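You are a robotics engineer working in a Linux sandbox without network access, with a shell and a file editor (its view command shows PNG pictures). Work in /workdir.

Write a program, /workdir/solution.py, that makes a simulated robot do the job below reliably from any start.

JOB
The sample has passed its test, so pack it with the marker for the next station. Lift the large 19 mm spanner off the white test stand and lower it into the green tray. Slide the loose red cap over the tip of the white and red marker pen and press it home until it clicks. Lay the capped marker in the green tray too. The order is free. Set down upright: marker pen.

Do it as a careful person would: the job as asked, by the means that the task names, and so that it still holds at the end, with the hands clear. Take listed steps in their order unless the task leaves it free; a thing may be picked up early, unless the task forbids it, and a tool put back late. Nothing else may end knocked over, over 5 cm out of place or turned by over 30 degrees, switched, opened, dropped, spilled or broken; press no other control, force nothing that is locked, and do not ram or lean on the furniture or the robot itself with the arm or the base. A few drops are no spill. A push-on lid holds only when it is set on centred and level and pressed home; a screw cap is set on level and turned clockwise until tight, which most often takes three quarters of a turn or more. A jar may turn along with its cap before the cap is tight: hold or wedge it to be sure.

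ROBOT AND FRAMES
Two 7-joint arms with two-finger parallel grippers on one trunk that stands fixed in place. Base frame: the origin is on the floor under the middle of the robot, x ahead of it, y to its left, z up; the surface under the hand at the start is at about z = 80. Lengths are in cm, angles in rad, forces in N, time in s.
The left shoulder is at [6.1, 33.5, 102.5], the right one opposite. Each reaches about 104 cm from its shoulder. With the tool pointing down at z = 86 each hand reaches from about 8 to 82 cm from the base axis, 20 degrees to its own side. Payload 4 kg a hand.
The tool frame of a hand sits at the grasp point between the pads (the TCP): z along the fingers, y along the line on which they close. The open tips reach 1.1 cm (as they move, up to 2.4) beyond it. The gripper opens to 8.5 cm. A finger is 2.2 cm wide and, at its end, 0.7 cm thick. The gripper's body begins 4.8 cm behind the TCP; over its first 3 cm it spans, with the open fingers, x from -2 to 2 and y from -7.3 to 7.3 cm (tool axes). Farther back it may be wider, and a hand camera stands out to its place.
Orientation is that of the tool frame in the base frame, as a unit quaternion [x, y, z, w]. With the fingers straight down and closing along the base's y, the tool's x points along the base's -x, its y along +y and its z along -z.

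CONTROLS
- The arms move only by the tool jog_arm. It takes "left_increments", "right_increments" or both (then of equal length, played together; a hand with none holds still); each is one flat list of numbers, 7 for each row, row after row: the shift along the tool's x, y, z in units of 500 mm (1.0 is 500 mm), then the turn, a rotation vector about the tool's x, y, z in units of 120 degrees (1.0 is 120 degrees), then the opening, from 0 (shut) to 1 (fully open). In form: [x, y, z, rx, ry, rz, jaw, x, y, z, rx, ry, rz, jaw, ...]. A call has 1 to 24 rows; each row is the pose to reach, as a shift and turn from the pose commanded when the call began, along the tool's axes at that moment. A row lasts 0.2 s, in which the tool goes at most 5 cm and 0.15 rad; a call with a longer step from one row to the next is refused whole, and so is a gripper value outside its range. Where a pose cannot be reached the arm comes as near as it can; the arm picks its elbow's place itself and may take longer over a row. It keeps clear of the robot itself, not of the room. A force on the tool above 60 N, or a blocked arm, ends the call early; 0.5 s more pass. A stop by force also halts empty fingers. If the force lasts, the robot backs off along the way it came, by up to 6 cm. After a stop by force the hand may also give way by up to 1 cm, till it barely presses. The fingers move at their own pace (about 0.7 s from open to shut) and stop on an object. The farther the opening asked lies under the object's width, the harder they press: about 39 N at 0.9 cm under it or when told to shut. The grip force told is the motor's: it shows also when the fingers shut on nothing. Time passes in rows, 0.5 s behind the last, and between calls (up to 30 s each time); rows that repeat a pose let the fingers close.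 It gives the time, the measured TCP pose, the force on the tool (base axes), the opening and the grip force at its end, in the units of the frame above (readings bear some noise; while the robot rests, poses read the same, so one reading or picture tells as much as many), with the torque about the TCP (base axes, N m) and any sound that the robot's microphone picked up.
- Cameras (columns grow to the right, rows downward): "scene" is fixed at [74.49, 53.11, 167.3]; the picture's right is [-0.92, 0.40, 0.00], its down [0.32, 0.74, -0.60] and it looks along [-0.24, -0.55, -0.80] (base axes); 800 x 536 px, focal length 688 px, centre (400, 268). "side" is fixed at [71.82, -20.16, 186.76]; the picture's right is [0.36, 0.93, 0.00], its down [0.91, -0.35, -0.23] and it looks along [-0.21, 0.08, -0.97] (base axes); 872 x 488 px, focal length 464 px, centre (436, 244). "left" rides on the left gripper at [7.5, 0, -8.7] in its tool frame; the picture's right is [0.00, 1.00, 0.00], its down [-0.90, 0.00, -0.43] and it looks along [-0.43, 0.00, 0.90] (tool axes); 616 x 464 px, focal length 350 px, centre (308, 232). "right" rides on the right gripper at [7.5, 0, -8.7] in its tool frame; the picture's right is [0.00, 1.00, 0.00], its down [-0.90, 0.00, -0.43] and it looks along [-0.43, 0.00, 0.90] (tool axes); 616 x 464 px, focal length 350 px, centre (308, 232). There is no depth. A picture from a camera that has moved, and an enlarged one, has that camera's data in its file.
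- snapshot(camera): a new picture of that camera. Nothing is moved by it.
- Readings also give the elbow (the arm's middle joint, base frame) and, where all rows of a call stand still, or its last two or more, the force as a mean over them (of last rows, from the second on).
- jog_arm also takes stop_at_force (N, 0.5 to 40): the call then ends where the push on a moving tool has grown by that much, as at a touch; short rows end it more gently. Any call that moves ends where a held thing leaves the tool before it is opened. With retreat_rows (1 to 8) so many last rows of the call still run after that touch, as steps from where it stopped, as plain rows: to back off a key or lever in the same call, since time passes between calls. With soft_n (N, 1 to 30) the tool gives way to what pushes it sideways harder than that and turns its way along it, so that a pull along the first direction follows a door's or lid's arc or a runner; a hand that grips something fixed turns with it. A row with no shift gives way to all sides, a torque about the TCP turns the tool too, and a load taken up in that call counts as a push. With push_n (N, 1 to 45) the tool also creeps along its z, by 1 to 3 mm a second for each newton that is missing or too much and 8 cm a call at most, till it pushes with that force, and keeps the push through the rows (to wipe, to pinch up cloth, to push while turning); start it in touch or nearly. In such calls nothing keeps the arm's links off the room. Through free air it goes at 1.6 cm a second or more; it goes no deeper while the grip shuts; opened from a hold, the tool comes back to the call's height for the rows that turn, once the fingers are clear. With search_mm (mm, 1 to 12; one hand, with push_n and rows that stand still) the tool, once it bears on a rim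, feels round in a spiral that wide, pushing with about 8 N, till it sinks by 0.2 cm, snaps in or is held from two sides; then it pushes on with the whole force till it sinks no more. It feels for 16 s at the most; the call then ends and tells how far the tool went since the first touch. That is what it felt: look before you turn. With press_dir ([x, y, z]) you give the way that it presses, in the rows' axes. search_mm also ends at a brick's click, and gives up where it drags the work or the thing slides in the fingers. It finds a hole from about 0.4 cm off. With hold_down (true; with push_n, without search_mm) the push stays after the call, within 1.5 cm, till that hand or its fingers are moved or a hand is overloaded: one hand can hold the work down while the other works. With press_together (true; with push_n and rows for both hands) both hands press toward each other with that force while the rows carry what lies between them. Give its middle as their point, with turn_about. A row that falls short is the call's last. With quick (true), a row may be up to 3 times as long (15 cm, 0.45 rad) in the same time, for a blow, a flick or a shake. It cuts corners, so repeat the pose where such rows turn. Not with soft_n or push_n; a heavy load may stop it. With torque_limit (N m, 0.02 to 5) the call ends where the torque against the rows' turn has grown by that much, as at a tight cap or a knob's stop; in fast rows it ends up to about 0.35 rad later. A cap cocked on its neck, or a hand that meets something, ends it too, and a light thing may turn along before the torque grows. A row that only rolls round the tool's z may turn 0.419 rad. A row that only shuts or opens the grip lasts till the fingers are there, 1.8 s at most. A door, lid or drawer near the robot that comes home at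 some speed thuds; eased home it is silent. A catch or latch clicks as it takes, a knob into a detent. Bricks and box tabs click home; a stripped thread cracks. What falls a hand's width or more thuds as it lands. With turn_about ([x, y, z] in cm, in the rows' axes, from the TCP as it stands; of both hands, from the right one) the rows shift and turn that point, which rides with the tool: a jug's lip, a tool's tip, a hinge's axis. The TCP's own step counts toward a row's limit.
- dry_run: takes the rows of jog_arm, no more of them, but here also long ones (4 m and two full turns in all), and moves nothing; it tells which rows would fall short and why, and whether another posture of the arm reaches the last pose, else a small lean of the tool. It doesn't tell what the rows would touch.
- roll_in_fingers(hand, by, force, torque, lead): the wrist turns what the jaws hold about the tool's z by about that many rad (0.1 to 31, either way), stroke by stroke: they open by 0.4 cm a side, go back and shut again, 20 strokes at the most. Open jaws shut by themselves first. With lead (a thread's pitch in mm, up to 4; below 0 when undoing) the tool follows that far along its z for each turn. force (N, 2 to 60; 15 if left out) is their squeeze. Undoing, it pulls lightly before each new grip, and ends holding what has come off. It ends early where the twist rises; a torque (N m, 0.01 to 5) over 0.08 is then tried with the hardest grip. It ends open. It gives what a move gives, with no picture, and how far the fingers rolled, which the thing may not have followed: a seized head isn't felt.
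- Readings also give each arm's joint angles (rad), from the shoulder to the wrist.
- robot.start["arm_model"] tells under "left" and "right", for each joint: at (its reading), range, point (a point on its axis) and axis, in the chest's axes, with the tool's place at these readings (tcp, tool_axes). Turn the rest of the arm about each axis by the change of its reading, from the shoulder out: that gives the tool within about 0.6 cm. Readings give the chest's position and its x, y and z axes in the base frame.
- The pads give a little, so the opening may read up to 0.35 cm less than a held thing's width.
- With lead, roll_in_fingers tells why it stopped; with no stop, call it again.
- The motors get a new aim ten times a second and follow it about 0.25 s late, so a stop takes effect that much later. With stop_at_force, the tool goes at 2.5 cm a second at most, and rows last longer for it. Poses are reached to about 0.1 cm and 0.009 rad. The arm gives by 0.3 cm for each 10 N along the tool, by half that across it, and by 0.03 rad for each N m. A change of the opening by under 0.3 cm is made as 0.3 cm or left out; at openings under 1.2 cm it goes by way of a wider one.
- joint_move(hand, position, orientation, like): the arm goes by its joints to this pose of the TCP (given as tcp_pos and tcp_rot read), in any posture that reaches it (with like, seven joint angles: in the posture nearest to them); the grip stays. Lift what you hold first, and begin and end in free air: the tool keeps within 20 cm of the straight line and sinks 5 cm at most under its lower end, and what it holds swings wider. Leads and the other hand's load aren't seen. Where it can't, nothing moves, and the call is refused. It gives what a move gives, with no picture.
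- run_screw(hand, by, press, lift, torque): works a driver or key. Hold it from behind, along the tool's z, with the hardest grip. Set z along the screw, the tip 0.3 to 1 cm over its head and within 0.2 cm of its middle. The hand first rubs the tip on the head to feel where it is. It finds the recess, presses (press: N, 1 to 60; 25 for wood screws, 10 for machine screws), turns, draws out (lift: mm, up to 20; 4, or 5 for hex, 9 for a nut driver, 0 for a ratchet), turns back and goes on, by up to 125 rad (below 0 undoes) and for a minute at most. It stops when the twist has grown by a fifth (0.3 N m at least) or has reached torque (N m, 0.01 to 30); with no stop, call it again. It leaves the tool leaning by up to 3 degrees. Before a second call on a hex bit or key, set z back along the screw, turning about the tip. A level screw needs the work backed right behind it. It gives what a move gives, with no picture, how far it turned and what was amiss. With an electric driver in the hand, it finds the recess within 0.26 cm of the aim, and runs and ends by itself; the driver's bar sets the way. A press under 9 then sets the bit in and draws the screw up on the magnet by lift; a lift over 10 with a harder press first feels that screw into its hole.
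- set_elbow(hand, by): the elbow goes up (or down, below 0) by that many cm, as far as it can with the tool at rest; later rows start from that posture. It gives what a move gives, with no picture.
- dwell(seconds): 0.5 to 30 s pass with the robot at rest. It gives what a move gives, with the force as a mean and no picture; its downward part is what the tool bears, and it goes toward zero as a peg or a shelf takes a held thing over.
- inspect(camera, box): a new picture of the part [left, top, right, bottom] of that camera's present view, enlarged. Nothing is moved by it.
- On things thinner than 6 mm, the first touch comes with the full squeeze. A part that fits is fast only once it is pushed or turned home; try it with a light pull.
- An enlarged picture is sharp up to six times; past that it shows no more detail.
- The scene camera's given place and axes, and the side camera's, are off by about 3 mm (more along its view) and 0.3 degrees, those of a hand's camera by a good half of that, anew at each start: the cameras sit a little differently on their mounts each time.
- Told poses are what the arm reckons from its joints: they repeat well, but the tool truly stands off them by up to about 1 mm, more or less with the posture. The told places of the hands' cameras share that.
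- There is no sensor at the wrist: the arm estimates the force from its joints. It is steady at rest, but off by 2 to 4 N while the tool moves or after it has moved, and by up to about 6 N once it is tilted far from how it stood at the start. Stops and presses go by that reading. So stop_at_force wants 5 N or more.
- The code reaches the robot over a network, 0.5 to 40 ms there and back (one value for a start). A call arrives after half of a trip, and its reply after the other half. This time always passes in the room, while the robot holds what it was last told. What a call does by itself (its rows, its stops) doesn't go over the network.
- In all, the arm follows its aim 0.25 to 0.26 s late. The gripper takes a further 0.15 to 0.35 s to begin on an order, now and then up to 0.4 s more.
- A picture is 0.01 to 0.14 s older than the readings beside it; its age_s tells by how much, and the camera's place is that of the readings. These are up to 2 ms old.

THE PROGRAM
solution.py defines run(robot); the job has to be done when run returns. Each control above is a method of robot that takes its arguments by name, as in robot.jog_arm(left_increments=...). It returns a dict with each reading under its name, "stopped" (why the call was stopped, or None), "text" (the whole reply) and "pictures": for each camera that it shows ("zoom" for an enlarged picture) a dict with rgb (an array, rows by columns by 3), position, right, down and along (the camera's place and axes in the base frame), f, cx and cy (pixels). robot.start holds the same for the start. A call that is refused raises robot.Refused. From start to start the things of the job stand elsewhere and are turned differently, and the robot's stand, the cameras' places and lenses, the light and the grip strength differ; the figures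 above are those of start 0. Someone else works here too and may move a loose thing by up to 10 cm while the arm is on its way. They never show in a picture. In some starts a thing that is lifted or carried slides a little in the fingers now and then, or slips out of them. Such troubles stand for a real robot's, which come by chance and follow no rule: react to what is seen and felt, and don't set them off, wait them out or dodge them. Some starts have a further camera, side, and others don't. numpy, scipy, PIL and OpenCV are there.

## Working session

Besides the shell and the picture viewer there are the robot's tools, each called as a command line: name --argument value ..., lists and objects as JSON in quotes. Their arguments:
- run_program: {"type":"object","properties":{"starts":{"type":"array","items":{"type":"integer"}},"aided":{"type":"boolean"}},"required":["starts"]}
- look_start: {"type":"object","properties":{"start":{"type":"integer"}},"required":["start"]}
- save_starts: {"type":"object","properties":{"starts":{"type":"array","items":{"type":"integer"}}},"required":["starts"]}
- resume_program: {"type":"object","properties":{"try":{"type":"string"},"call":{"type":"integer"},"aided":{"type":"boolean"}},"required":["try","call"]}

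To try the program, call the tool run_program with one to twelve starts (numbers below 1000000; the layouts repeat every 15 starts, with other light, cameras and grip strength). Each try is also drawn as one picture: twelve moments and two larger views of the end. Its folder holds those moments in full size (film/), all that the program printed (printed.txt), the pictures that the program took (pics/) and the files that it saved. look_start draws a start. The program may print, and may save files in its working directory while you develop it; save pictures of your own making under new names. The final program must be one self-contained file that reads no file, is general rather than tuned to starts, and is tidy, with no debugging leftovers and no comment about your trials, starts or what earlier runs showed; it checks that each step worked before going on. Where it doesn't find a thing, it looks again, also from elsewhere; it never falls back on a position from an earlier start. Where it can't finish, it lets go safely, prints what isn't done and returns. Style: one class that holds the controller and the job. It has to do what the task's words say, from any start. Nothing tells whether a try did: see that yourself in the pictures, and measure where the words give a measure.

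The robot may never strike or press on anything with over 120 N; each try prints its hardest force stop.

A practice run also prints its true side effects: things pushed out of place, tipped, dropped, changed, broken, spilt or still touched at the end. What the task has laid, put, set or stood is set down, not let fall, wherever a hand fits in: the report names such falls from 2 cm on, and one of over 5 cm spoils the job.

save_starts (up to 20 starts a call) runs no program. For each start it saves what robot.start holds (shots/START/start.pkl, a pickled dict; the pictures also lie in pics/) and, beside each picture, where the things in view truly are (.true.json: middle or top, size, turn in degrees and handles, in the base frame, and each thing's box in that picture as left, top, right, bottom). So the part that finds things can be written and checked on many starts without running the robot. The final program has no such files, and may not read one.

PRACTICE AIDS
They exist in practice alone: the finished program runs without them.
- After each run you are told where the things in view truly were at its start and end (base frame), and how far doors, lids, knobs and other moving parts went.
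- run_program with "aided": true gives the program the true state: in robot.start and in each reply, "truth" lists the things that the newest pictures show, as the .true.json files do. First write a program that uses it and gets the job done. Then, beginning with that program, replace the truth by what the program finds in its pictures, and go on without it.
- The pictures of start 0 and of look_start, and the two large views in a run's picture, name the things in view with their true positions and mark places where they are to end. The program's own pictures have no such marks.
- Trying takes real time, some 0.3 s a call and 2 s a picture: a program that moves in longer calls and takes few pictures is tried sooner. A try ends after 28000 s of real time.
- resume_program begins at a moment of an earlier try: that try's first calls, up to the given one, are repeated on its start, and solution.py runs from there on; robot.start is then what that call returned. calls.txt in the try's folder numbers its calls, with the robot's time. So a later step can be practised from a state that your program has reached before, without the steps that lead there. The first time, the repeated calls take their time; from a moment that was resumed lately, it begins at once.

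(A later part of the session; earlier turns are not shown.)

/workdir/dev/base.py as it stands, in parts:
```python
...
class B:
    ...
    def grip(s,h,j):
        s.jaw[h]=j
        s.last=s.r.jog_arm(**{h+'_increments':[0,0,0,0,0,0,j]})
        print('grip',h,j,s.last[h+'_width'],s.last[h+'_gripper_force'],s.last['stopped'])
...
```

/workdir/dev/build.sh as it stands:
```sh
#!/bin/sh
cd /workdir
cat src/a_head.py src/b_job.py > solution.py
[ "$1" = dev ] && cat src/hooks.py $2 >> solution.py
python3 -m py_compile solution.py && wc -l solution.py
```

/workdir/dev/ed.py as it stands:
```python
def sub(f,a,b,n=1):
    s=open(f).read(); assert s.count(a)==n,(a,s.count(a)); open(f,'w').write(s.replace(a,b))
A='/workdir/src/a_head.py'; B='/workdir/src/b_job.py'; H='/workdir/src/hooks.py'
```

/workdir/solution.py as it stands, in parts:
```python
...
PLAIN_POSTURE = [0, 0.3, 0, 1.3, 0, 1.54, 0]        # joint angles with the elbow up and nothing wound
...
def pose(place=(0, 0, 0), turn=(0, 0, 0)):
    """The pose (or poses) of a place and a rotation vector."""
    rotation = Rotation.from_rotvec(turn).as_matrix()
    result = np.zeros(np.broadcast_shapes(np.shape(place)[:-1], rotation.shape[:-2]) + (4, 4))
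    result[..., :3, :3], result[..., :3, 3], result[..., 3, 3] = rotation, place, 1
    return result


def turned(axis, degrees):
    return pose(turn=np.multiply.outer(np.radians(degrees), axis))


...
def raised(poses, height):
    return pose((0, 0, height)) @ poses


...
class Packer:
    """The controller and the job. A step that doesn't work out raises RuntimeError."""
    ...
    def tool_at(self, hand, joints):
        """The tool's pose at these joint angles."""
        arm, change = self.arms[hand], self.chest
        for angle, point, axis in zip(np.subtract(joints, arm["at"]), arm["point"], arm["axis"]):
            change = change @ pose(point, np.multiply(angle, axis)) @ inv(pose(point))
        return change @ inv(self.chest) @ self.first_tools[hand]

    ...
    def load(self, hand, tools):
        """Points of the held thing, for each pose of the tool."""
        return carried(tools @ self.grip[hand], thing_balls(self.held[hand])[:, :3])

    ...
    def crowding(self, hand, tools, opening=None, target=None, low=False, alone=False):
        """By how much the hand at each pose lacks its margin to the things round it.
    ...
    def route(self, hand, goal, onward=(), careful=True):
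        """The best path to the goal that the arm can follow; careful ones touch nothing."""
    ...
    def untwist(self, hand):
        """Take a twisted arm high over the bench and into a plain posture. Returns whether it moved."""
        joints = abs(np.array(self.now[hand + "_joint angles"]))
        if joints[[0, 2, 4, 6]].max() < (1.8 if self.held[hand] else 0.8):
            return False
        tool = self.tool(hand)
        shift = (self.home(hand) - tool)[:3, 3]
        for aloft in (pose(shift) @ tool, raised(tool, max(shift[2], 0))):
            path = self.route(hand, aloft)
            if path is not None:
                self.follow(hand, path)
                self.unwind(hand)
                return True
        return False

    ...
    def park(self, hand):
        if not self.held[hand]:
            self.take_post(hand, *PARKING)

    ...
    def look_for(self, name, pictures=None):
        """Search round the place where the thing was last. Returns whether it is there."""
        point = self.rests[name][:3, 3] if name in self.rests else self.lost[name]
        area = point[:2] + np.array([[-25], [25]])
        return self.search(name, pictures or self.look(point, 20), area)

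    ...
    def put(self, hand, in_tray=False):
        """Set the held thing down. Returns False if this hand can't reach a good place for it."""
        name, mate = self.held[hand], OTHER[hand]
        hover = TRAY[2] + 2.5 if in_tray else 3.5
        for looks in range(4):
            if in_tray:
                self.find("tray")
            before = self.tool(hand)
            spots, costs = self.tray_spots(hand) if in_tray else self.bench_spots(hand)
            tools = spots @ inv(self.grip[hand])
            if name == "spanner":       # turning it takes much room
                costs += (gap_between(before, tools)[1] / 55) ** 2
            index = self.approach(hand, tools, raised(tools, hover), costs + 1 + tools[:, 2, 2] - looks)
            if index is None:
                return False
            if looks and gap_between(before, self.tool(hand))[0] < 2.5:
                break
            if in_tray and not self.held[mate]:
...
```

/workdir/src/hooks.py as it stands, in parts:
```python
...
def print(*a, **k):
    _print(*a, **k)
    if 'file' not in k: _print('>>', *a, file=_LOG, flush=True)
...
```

```bash
cd /workdir; cat > dev/unwind_test.py <<'E'

import pickle as _p
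def run(robot):
    class R:
        start=_p.load(open('/workdir/shots/3/start.pkl','rb')); Refused=robot.Refused
        def __getattr__(s,n): return getattr(robot,n)
    p=Packer(R()); p.now=robot.start; p.__dict__.update(_p.load(open('/workdir/runs/050_start408/map.pkl','rb'))); p.front=45
    p.rests.pop('cap'); p.rests.pop('marker')
    print({k:np.round(v[:3,3]) for k,v in p.rests.items()}, p.pad)
    if p.now['left_width']<3:
        p.held['left']='pen'; p.opening['left']=0; p.grip['left']=pose((-5.39,0,1.25))@turned(Y,-9.8)
    plain=p.take_posture
    def spy(h,j):
        r=plain(h,j); print(r,np.round(j,2),'->',np.round(p.now[h+'_joint angles'],2),p.now[h+'_tcp_pos'],np.round(p.tool_at(h,j)[:3,3]),p.now['time_s'],p.now['stopped'])
        if not r:
            print('right', p.now['right_tcp_pos'], p.now['right_elbow'])
            for arch in (0.1,0.3,0.5,0.7):
                steps = np.linspace(p.now[h + "_joint angles"], PLAIN_POSTURE, 21)
                steps[:, 1] -= arch * np.sin(np.linspace(0, np.pi, len(steps)))
                tools = np.array([p.tool_at(h, joints) for joints in steps])
                print(arch, np.round(p.crowding(h, raised(tools,-7)),1), np.round(p.crowding(h, raised(tools,-7),alone=True),1))
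                print(np.round(tools[::2,:3,3]).tolist())
        return r
    p.take_posture=spy
    print(p.untwist('left'))
E
dev/build.sh; cat dev/unwind_test.py >> solution.py
```

```text
1509 solution.py
```

resume_program --try "runs/050_start408" --call 319 --aided true

```text
start 408: the program ran to its end; ended at 388 s after 3 calls; force stops 0; side effects: none; picture: runs/053_start408/film.png
truly, at the start (base frame, cm): spanner middle [78.2, -17.9, 85.6], turned -82.0 degrees; pass tray top [55.9, 38.4, 80.4], turned -71.0 degrees; marker pen middle [61.9, 3.1, 80.9], turned -90.0 degrees; anvil middle [57.8, -70.0, 112.9], slid to -0.0 (shut -3.0, open 3.5); handwheel middle [57.4, -70.0, 100.9], turned to -0.0 degrees (shut -1350.0, open 1560.0); pass tray middle [55.9, 38.4, 83.0], turned -71.0 degrees; stop key middle [73.7, 15.0, 87.9], slid to -0.0 (shut 0.0, open 0.2); list key middle [73.5, 11.3, 87.9], slid to -0.0 (shut 0.0, open 0.2); save key middle [73.4, 15.0, 85.7], slid to -0.0 (shut 0.0, open 0.2); start key middle [73.3, 13.1, 85.7], slid to -0.0 (shut 0.0, open 0.2); mode key middle [73.3, 11.3, 85.7], slid to -0.0 (shut 0.0, open 0.2); end point knob middle [72.5, 8.1, 86.3], turned to 0.0 degrees (shut -60.0, open 60.0); marker cap middle [55.9, -7.0, 82.2], turned -90.0 degrees; left tilt foot middle [73.4, 25.5, 81.9], turned to -0.0 degrees (shut 0.0, open 95.0); load lever middle [61.6, -83.9, 94.2], turned to -0.0 degrees (shut 0.0, open 60.0); waste beaker middle [63.5, -39.6, 83.1], turned -140.0 degrees
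truly, at the end (base frame, cm): spanner middle [78.2, -17.9, 85.6], turned -82.0 degrees; pass tray top [55.9, 38.4, 80.4], turned -71.0 degrees; marker pen middle [58.8, 49.4, 86.3], turned -72.0 degrees; marker cap middle [58.9, 49.5, 91.4], turned 156.0 degrees; pass tray middle [55.9, 38.4, 83.0], turned -71.0 degrees; stop key middle [73.7, 15.0, 87.9], slid to -0.0 (shut 0.0, open 0.2); end point knob middle [72.5, 8.1, 86.3], turned to 0.0 degrees (shut -60.0, open 60.0); balance knob middle [72.4, 1.7, 86.5], turned to 0.0 degrees (shut -120.0, open 120.0)
truly, parts that move: anvil slides from -30 (shut) to 35 (open) mm: -0 at the start, -0 to -0 on the way, -0 at the end; handwheel turns from -1350 (shut) to 1560 (open) degrees: -0 at the start, -0 to -0 on the way, -0 at the end; stop key slides from 0 (shut) to 2 (open) mm: -0 at the start, -0 to -0 on the way, -0 at the end; list key slides from 0 (shut) to 2 (open) mm: -0 at the start, -0 to -0 on the way, -0 at the end; save key slides from 0 (shut) to 2 (open) mm: -0 at the start, -0 to -0 on the way, -0 at the end; start key slides from 0 (shut) to 2 (open) mm: -0 at the start, -0 to -0 on the way, -0 at the end; mode key slides from 0 (shut) to 2 (open) mm: -0 at the start, -0 to -0 on the way, -0 at the end; end point knob turns from -60 (shut) to 60 (open) degrees: 0 at the start, 0 to 0 on the way, 0 at the end
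{'tray': array([56., 38., 80.]), 'spanner': array([ 78., -18.,  86.])} [ 78.57579077 -18.59143003  85.15      ]
False [0.   0.3  0.   1.3  0.   1.54 0.  ] -> [ 0.99  1.43  1.86  0.93  2.97 -2.    1.82] [50.13, 26.04, 109.91] [ 50.  33. 111.] 387.5 None
right [48.24, 26.19, 112.07] [26.52, -22.71, 137.81]
0.1 [3.2 0.5 0.  0.  0.3 3.8 0.5 0.  0.  0.  0.  0.  0.  0.  0.  0.  0.  0.
 0.  0.  1.4] [0.  0.  0.  0.  0.3 3.8 0.5 0.  0.  0.  0.  0.  0.  0.  0.  0.  0.  0.
 0.  0.  0. ]
[[50.0, 26.0, 110.0], [62.0, 30.0, 102.0], [74.0, 27.0, 98.0], [84.0, 23.0, 103.0], [91.0, 24.0, 114.0], [93.0, 32.0, 125.0], [89.0, 43.0, 130.0], [82.0, 52.0, 126.0], [72.0, 52.0, 118.0], [62.0, 45.0, 112.0], [50.0, 33.0, 111.0]]
0.3 [3.2 1.1 0.  0.  0.  0.  0.  0.  0.  0.  0.  0.  0.  0.  0.  0.  0.  0.
 0.  0.  1.4] [0. 0. 0. 0. 0. 0. 0. 0. 0. 0. 0. 0. 0. 0. 0. 0. 0. 0. 0. 0. 0.]
[[50.0, 26.0, 110.0], [62.0, 30.0, 104.0], [74.0, 27.0, 104.0], [84.0, 23.0, 114.0], [88.0, 26.0, 128.0], [87.0, 35.0, 140.0], [83.0, 46.0, 143.0], [77.0, 53.0, 137.0], [70.0, 53.0, 126.0], [61.0, 45.0, 115.0], [50.0, 33.0, 111.0]]
0.5 [3.2 1.9 0.  0.  0.  0.  0.  0.  0.  0.  0.  0.  0.  0.  0.  0.  0.  0.
 0.  0.  1.4] [0. 0. 0. 0. 0. 0. 0. 0. 0. 0. 0. 0. 0. 0. 0. 0. 0. 0. 0. 0. 0.]
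[[50.0, 26.0, 110.0], [62.0, 30.0, 107.0], [74.0, 28.0, 110.0], [82.0, 25.0, 124.0], [83.0, 29.0, 142.0], [79.0, 39.0, 154.0], [75.0, 49.0, 155.0], [71.0, 55.0, 146.0], [67.0, 53.0, 132.0], [60.0, 45.0, 118.0], [50.0, 33.0, 111.0]]
0.7 [3.2 2.5 0.  0.  0.  0.  0.  0.  0.  0.  0.  0.  0.  0.  0.  0.  0.  0.
 0.  0.  1.4] [0. 0. 0. 0. 0. 0. 0. 0. 0. 0. 0. 0. 0. 0. 0. 0. 0. 0. 0. 0. 0.]
[[50.0, 26.0, 110.0], [62.0, 31.0, 109.0], [73.0, 28.0, 116.0], [78.0, 28.0, 134.0], [76.0, 34.0, 153.0], [69.0, 44.0, 165.0], [65.0, 54.0, 165.0], [64.0, 57.0, 155.0], [63.0, 54.0, 139.0], [59.0, 45.0, 122.0], [50.0, 33.0, 111.0]]
True
```

```bash
cd /workdir; sed -n 305,330p runs/050_start408/calls.txt | cut -c1-160; cat dev/joints.py; cat runs/053_start408/calls.txt | tail -5 | cut -c1-200; ls runs/053_start408 runs/053_start408/film
```

```text
305 367.7 s jog_arm
306 369.2 s jog_arm
307 369.2 s snapshot
308 369.3 s snapshot
309 370.0 s dry_run
310 371.1 s jog_arm
311 374.6 s jog_arm
312 377.9 s jog_arm
313 379.3 s jog_arm
314 380.6 s jog_arm
315 383.3 s jog_arm
316 383.4 s snapshot
317 383.4 s inspect
318 383.8 s dry_run
319 383.8 s dry_run
320 383.8 s dry_run
321 383.9 s dry_run
322 383.9 s dry_run
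323 387.1 s jog_arm
324 387.4 s dry_run
325 387.4 s dry_run
326 387.4 s dry_run
327 387.5 s dry_run
328 387.7 s dry_run
329 388.8 s jog_arm
330 389.2 s dry_run
import pickle,sys,numpy as np
f=open(f'/workdir/runs/{sys.argv[1]}/calls.pkl','rb'); lo,hi=int(sys.argv[2]),int(sys.argv[3]); last={}
while True:
    try: n,name,kw,r=pickle.load(f)
    except EOFError: break
    if name=='dry_run' or not lo<=n<=hi: continue
    h=kw.get('hand') or ('left' if 'left_increments' in kw else 'right')
    if len(sys.argv)>4 and h!=sys.argv[4]: continue
    q=np.array(r[h+'_joint angles'])
    if h in last and abs(q-last[h]).max()<.25 and name=='jog_arm' and not r['stopped']: continue
    last[h]=q
    print(n,'%.0fs'%r['time_s'],name[:5],h,' '.join('%5.2f'%a for a in q),'tcp',np.round(r[h+'_tcp_pos']).astype(int),'elbow',np.round(r[h+'_elbow']).astype(int),(r['stopped'] or '')[:50])
317 383.4 s inspect
318 383.8 s dry_run
319 384.0 s dry_run
320 384.2 s dry_run
321 387.5 s jog_arm
runs/053_start408:
calls.txt
film
film.png
printed.txt
solution.py

runs/053_start408/film:
00_384s.png
01_384s.png
02_384s.png
03_384s.png
04_384s.png
05_384s.png
06_388s.png
07_388s.png
08_388s.png
09_388s.png
10_388s.png
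11_388s.png
```

View /workdir/runs/053_start408/film.png

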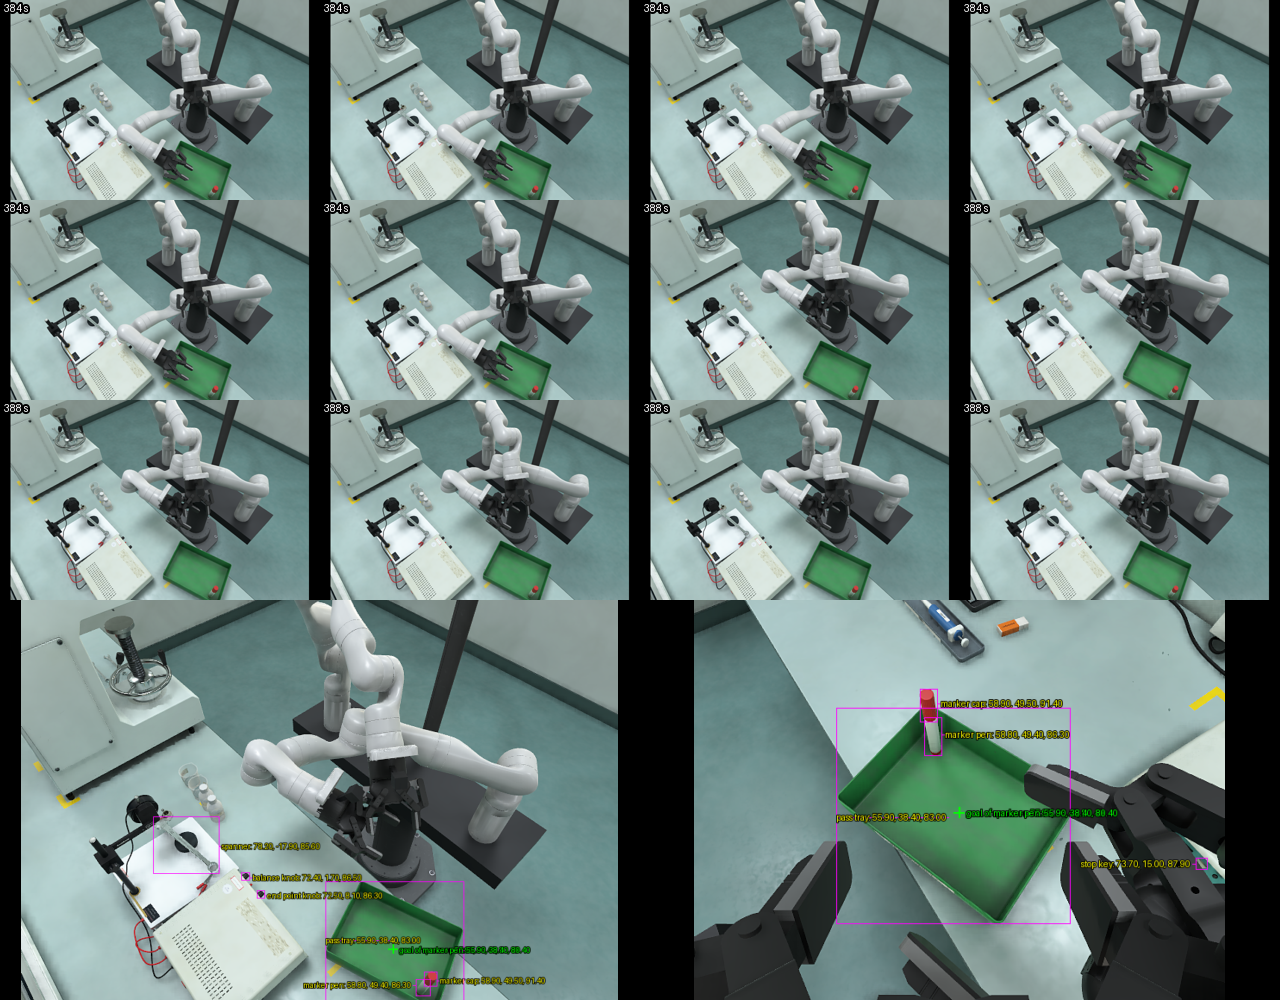

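```bash
cd /workdir; sed -n 1,75p src/a_head.py; grep -n "Setback\|setback" runs/050_start408/printed.txt | head -20
```

```text
"""Cap the marker and pack it, with the spanner, into the green tray.

Lengths are in cm. A pose is a 4 x 4 matrix. A thing's x axis is its long one: toward
the marker's tip, the cap's closed end or the spanner's open jaw. The capped marker is
called the pen.
"""
from itertools import product

import cv2
import numpy as np
from numpy.linalg import inv, norm
from scipy import fft, ndimage
from scipy.spatial.distance import cdist
from scipy.spatial.transform import Rotation

X, Y, Z = np.eye(3)
BENCH = 80.0
AREA = np.array([[30.0, -65.0], [100.0, 75.0]])     # the part of the room that is searched
RIGHTMOST = -59                                     # the hands stay to the left of this y
CLUTTER = 11                                        # how tall unknown things are taken to be
MARGIN = 1.5                                        # room that is kept round a moving hand
SIDE = {"left": 1, "right": -1}
OTHER = {"left": "right", "right": "left"}
OPEN = 8.5
PINCH = 1.4 * Z                                     # where the pads hold a thing, in the tool's frame
UPPER_ARM, FOREARM, HAND = 42.1, 31.4, 31.0
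PLAIN_POSTURE = [0, 0.3, 0, 1.3, 0, 1.54, 0]        # joint angles with the elbow up and nothing wound
BEARABLE = 25                                       # the highest cost of a pose that is still used
BARRED = 1000                                       # the cost of what can't be done
STANDOFF = 12                                       # from how far a hand closes in on a thing
# Lookouts for the left camera (mirrored for the right one): its place and what it looks at.
POSTS = [((63, 12, BENCH + 42), (68, 13)), ((64, 42, BENCH + 38), (70, 48)),
         ((58, 5, BENCH + 34), (58, 0)), ((54, 8, BENCH + 36), (58, -25))]
PARKING = ((60, 41, BENCH + 40), (61, 34))

RED, GREEN, PLAIN = range(3)                        # what an outline encloses
# Round things as cylinders along x: from, to, radius, colour.
BARREL = [(-5.9, -5.1, 0.9, RED), (-5.1, 2.8, 0.9, PLAIN)]
ROUND = {
    "marker": BARREL + [(2.8, 4.9, 0.65, PLAIN), (4.9, 5.9, 0.2, RED)],
    "pen": BARREL + [(2.9, 7.3, 0.9, RED)],
    "cap": [(-2.2, 2.2, 0.9, RED)],
}
CAP_AT_NIB, CAP_HOME = 8.1, 5.1                     # places of the cap along the marker
BELOW_CAP = 1.5                                     # up to here along it the pads leave room for the cap
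CAP_FRONT = -0.6                                    # up to here the cap sticks out of the fingers
LYING = {"marker": 0.9, "pen": 0.9, "cap": 0.9, "spanner": 0.5}     # height of the long axis
BALANCE = 0.8                                       # the place along the spanner where it balances
# How lying things are gripped: the places along them, the best place, the best lean in
# degrees, and the costs of having the camera toward +x and toward -x.
LYING_GRASPS = {
    "marker": (np.arange(-4.5, 1.1, 0.5), 0.5, 0, (0, 1)),
    "cap": ([0.3, 0.6], 0.6, 35, (3, 0)),
    "pen": (np.arange(1, 6), 5, 35, (0, 0.5)),
    "spanner": (np.arange(-7, 6, 0.5), BALANCE, 0, (0, 0)),
}
TRAY = np.array([13.5, 10.0, 6.0])                  # half length, half width, height
TRAY_WALL, TRAY_FLOOR = 0.3, 0.4
PLATE_TOP, PAD_TOP, PAD_RADIUS = 83.8, 85.15, 3.05  # the test stand's plate and its rubber pad
# The test stand's measuring head and post, as balls, from the top of the pad.
STAND = np.array([(0, -1.6, 11, 1.6), (0, -1.9, 13, 1.9), (4.2, -1.3, 18.5, 3.8), (4.2, -1, 13, 2.5),
                  (8, 0, 13.5, 2.5), (12, 1.5, 13.5, 2.5), *((16, 2.8, z, 3) for z in range(7, 30, 4))])
SEEN = {"marker": 0.14, "pen": 0.17, "cap": 0.27, "spanner": 0.15, "tray": 0.14}    # least match


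def unit(v):
    return v / np.maximum(norm(v, axis=-1, keepdims=True), 1e-9)


def pose(place=(0, 0, 0), turn=(0, 0, 0)):
    """The pose (or poses) of a place and a rotation vector."""
    rotation = Rotation.from_rotvec(turn).as_matrix()
    result = np.zeros(np.broadcast_shapes(np.shape(place)[:-1], rotation.shape[:-2]) + (4, 4))
    result[..., :3, :3], result[..., :3, 3], result[..., 3, 3] = rotation, place, 1
    return result
1:Setback: the cap slipped out of the left hand.
2:Setback: the cap slipped out of the left hand.
3:Setback: the cap slipped out of the left hand.
4:Setback: the marker slipped out of the right hand.
5:Setback: the right hand didn't get hold of the marker.
6:Setback: the marker slipped out of the right hand.
7:Setback: the cap slipped out of the left hand.
8:Setback: the left hand has no free way.
9:Setback: the left hand has no free way.
10:Setback: the left hand has no free way.
11:Setback: the left hand has no free way.
12:Setback: the left hand has no free way.
13:Setback: the left hand has no free way.
14:Setback: the left hand has no free way.
15:Setback: the left hand has no free way.
16:Setback: the left hand has no free way.
17:Setback: the left hand has no free way.
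18:Setback: the left hand has no free way.
19:Setback: the left hand has no free way.
20:Setback: the right arm didn't get there (stopped in row 8 (right hand): the arm was blocked (hand on the other arm); the commanded pose is now the measured one).
```

```bash
cd /workdir/dev; python3 - <<'E'
from ed import *
sub(B, """            path = self.route(hand, aloft)
            if path is not None:
""", """            path = None if self.crowding(hand, aloft[None]).any() else self.route(hand, aloft)
            if path is not None:
""")
sub(B, """        if in_tray:
            self.look_for(name)
        return True
""", """        if in_tray:
            self.look_for(name)
            self.park(mate)
        return True
""")
E
cd /workdir; sed -i "s/    print(p.untwist('left'))/    if not p.held['left']: p.park('right')\n    print(p.untwist('left'))\n    p.park('left'); print(p.now['left_joint angles'])/" dev/unwind_test.py; tail -4 dev/unwind_test.py; dev/build.sh; cat dev/unwind_test.py >> solution.py
```

```text
    p.take_posture=spy
    if not p.held['left']: p.park('right')
    print(p.untwist('left'))
    p.park('left'); print(p.now['left_joint angles'])
1510 solution.py
```

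resume_program --try "runs/050_start408" --call 319 --aided true

```text
start 408: the program ran to its end; ended at 409 s after 8 calls; force stops 0; side effects: none; picture: runs/054_start408/film.png
truly, at the start (base frame, cm): spanner middle [78.2, -17.9, 85.6], turned -82.0 degrees; pass tray top [55.9, 38.4, 80.4], turned -71.0 degrees; marker pen middle [61.9, 3.1, 80.9], turned -90.0 degrees; anvil middle [57.8, -70.0, 112.9], slid to -0.0 (shut -3.0, open 3.5); handwheel middle [57.4, -70.0, 100.9], turned to -0.0 degrees (shut -1350.0, open 1560.0); pass tray middle [55.9, 38.4, 83.0], turned -71.0 degrees; stop key middle [73.7, 15.0, 87.9], slid to -0.0 (shut 0.0, open 0.2); list key middle [73.5, 11.3, 87.9], slid to -0.0 (shut 0.0, open 0.2); save key middle [73.4, 15.0, 85.7], slid to -0.0 (shut 0.0, open 0.2); start key middle [73.3, 13.1, 85.7], slid to -0.0 (shut 0.0, open 0.2); mode key middle [73.3, 11.3, 85.7], slid to -0.0 (shut 0.0, open 0.2); end point knob middle [72.5, 8.1, 86.3], turned to 0.0 degrees (shut -60.0, open 60.0); marker cap middle [55.9, -7.0, 82.2], turned -90.0 degrees; left tilt foot middle [73.4, 25.5, 81.9], turned to -0.0 degrees (shut 0.0, open 95.0); load lever middle [61.6, -83.9, 94.2], turned to -0.0 degrees (shut 0.0, open 60.0); waste beaker middle [63.5, -39.6, 83.1], turned -140.0 degrees
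truly, at the end (base frame, cm): spanner middle [78.2, -17.9, 85.6], turned -82.0 degrees; pass tray top [55.9, 38.4, 80.4], turned -71.0 degrees; marker pen middle [58.8, 49.4, 86.3], turned -72.0 degrees; marker cap middle [58.9, 49.5, 91.4], turned 156.0 degrees; bottle cap middle [64.7, -28.0, 88.8], turned -98.0 degrees; bottle cap middle [65.2, -23.0, 88.8], turned -123.0 degrees; waste beaker middle [63.5, -39.6, 83.1], turned -140.0 degrees; pass tray middle [55.9, 38.4, 83.0], turned -71.0 degrees; water beaker middle [64.0, -33.4, 83.1], turned -138.0 degrees; chrome electrolyte bottle middle [64.7, -28.0, 84.7], turned -98.0 degrees; anvil middle [57.8, -70.0, 112.9], slid to -0.0 (shut -3.0, open 3.5); nickel electrolyte bottle middle [65.2, -23.0, 84.7], turned -123.0 degrees; handwheel middle [57.4, -70.0, 100.9], turned to -0.0 degrees (shut -1350.0, open 1560.0); test cell middle [81.3, -20.4, 97.1], slid to -0.2 (shut -0.2, open 0.4); test head middle [87.0, -18.7, 101.9], slid to 9.0 (shut 0.0, open 10.0); rubber pad middle [77.5, -18.8, 84.5], turned -90.0 degrees
truly, parts that move: anvil slides from -30 (shut) to 35 (open) mm: -0 at the start, -0 to -0 on the way, -0 at the end; handwheel turns from -1350 (shut) to 1560 (open) degrees: -0 at the start, -0 to -0 on the way, -0 at the end; stop key slides from 0 (shut) to 2 (open) mm: -0 at the start, -0 to -0 on the way, -0 at the end; list key slides from 0 (shut) to 2 (open) mm: -0 at the start, -0 to -0 on the way, -0 at the end; save key slides from 0 (shut) to 2 (open) mm: -0 at the start, -0 to -0 on the way, -0 at the end; start key slides from 0 (shut) to 2 (open) mm: -0 at the start, -0 to -0 on the way, -0 at the end; mode key slides from 0 (shut) to 2 (open) mm: -0 at the start, -0 to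 -0 on the way, -0 at the end; end point knob turns from -60 (shut) to 60 (open) degrees: 0 at the start, 0 to 0 on the way, 0 at the end
{'tray': array([56., 38., 80.]), 'spanner': array([ 78., -18.,  86.])} [ 78.57579077 -18.59143003  85.15      ]
True [0.   0.3  0.   1.3  0.   1.54 0.  ] -> [-0.01  0.3  -0.02  1.3   0.    1.54  0.  ] [49.88, 32.89, 110.76] [ 50.  33. 111.] 406.8 None
True
[-0.305, 0.202, -0.009, 1.611, -0.363, 0.948, 0.443]
```

```bash
cd /workdir; dev/build.sh dev
```

```text
1584 solution.py
```

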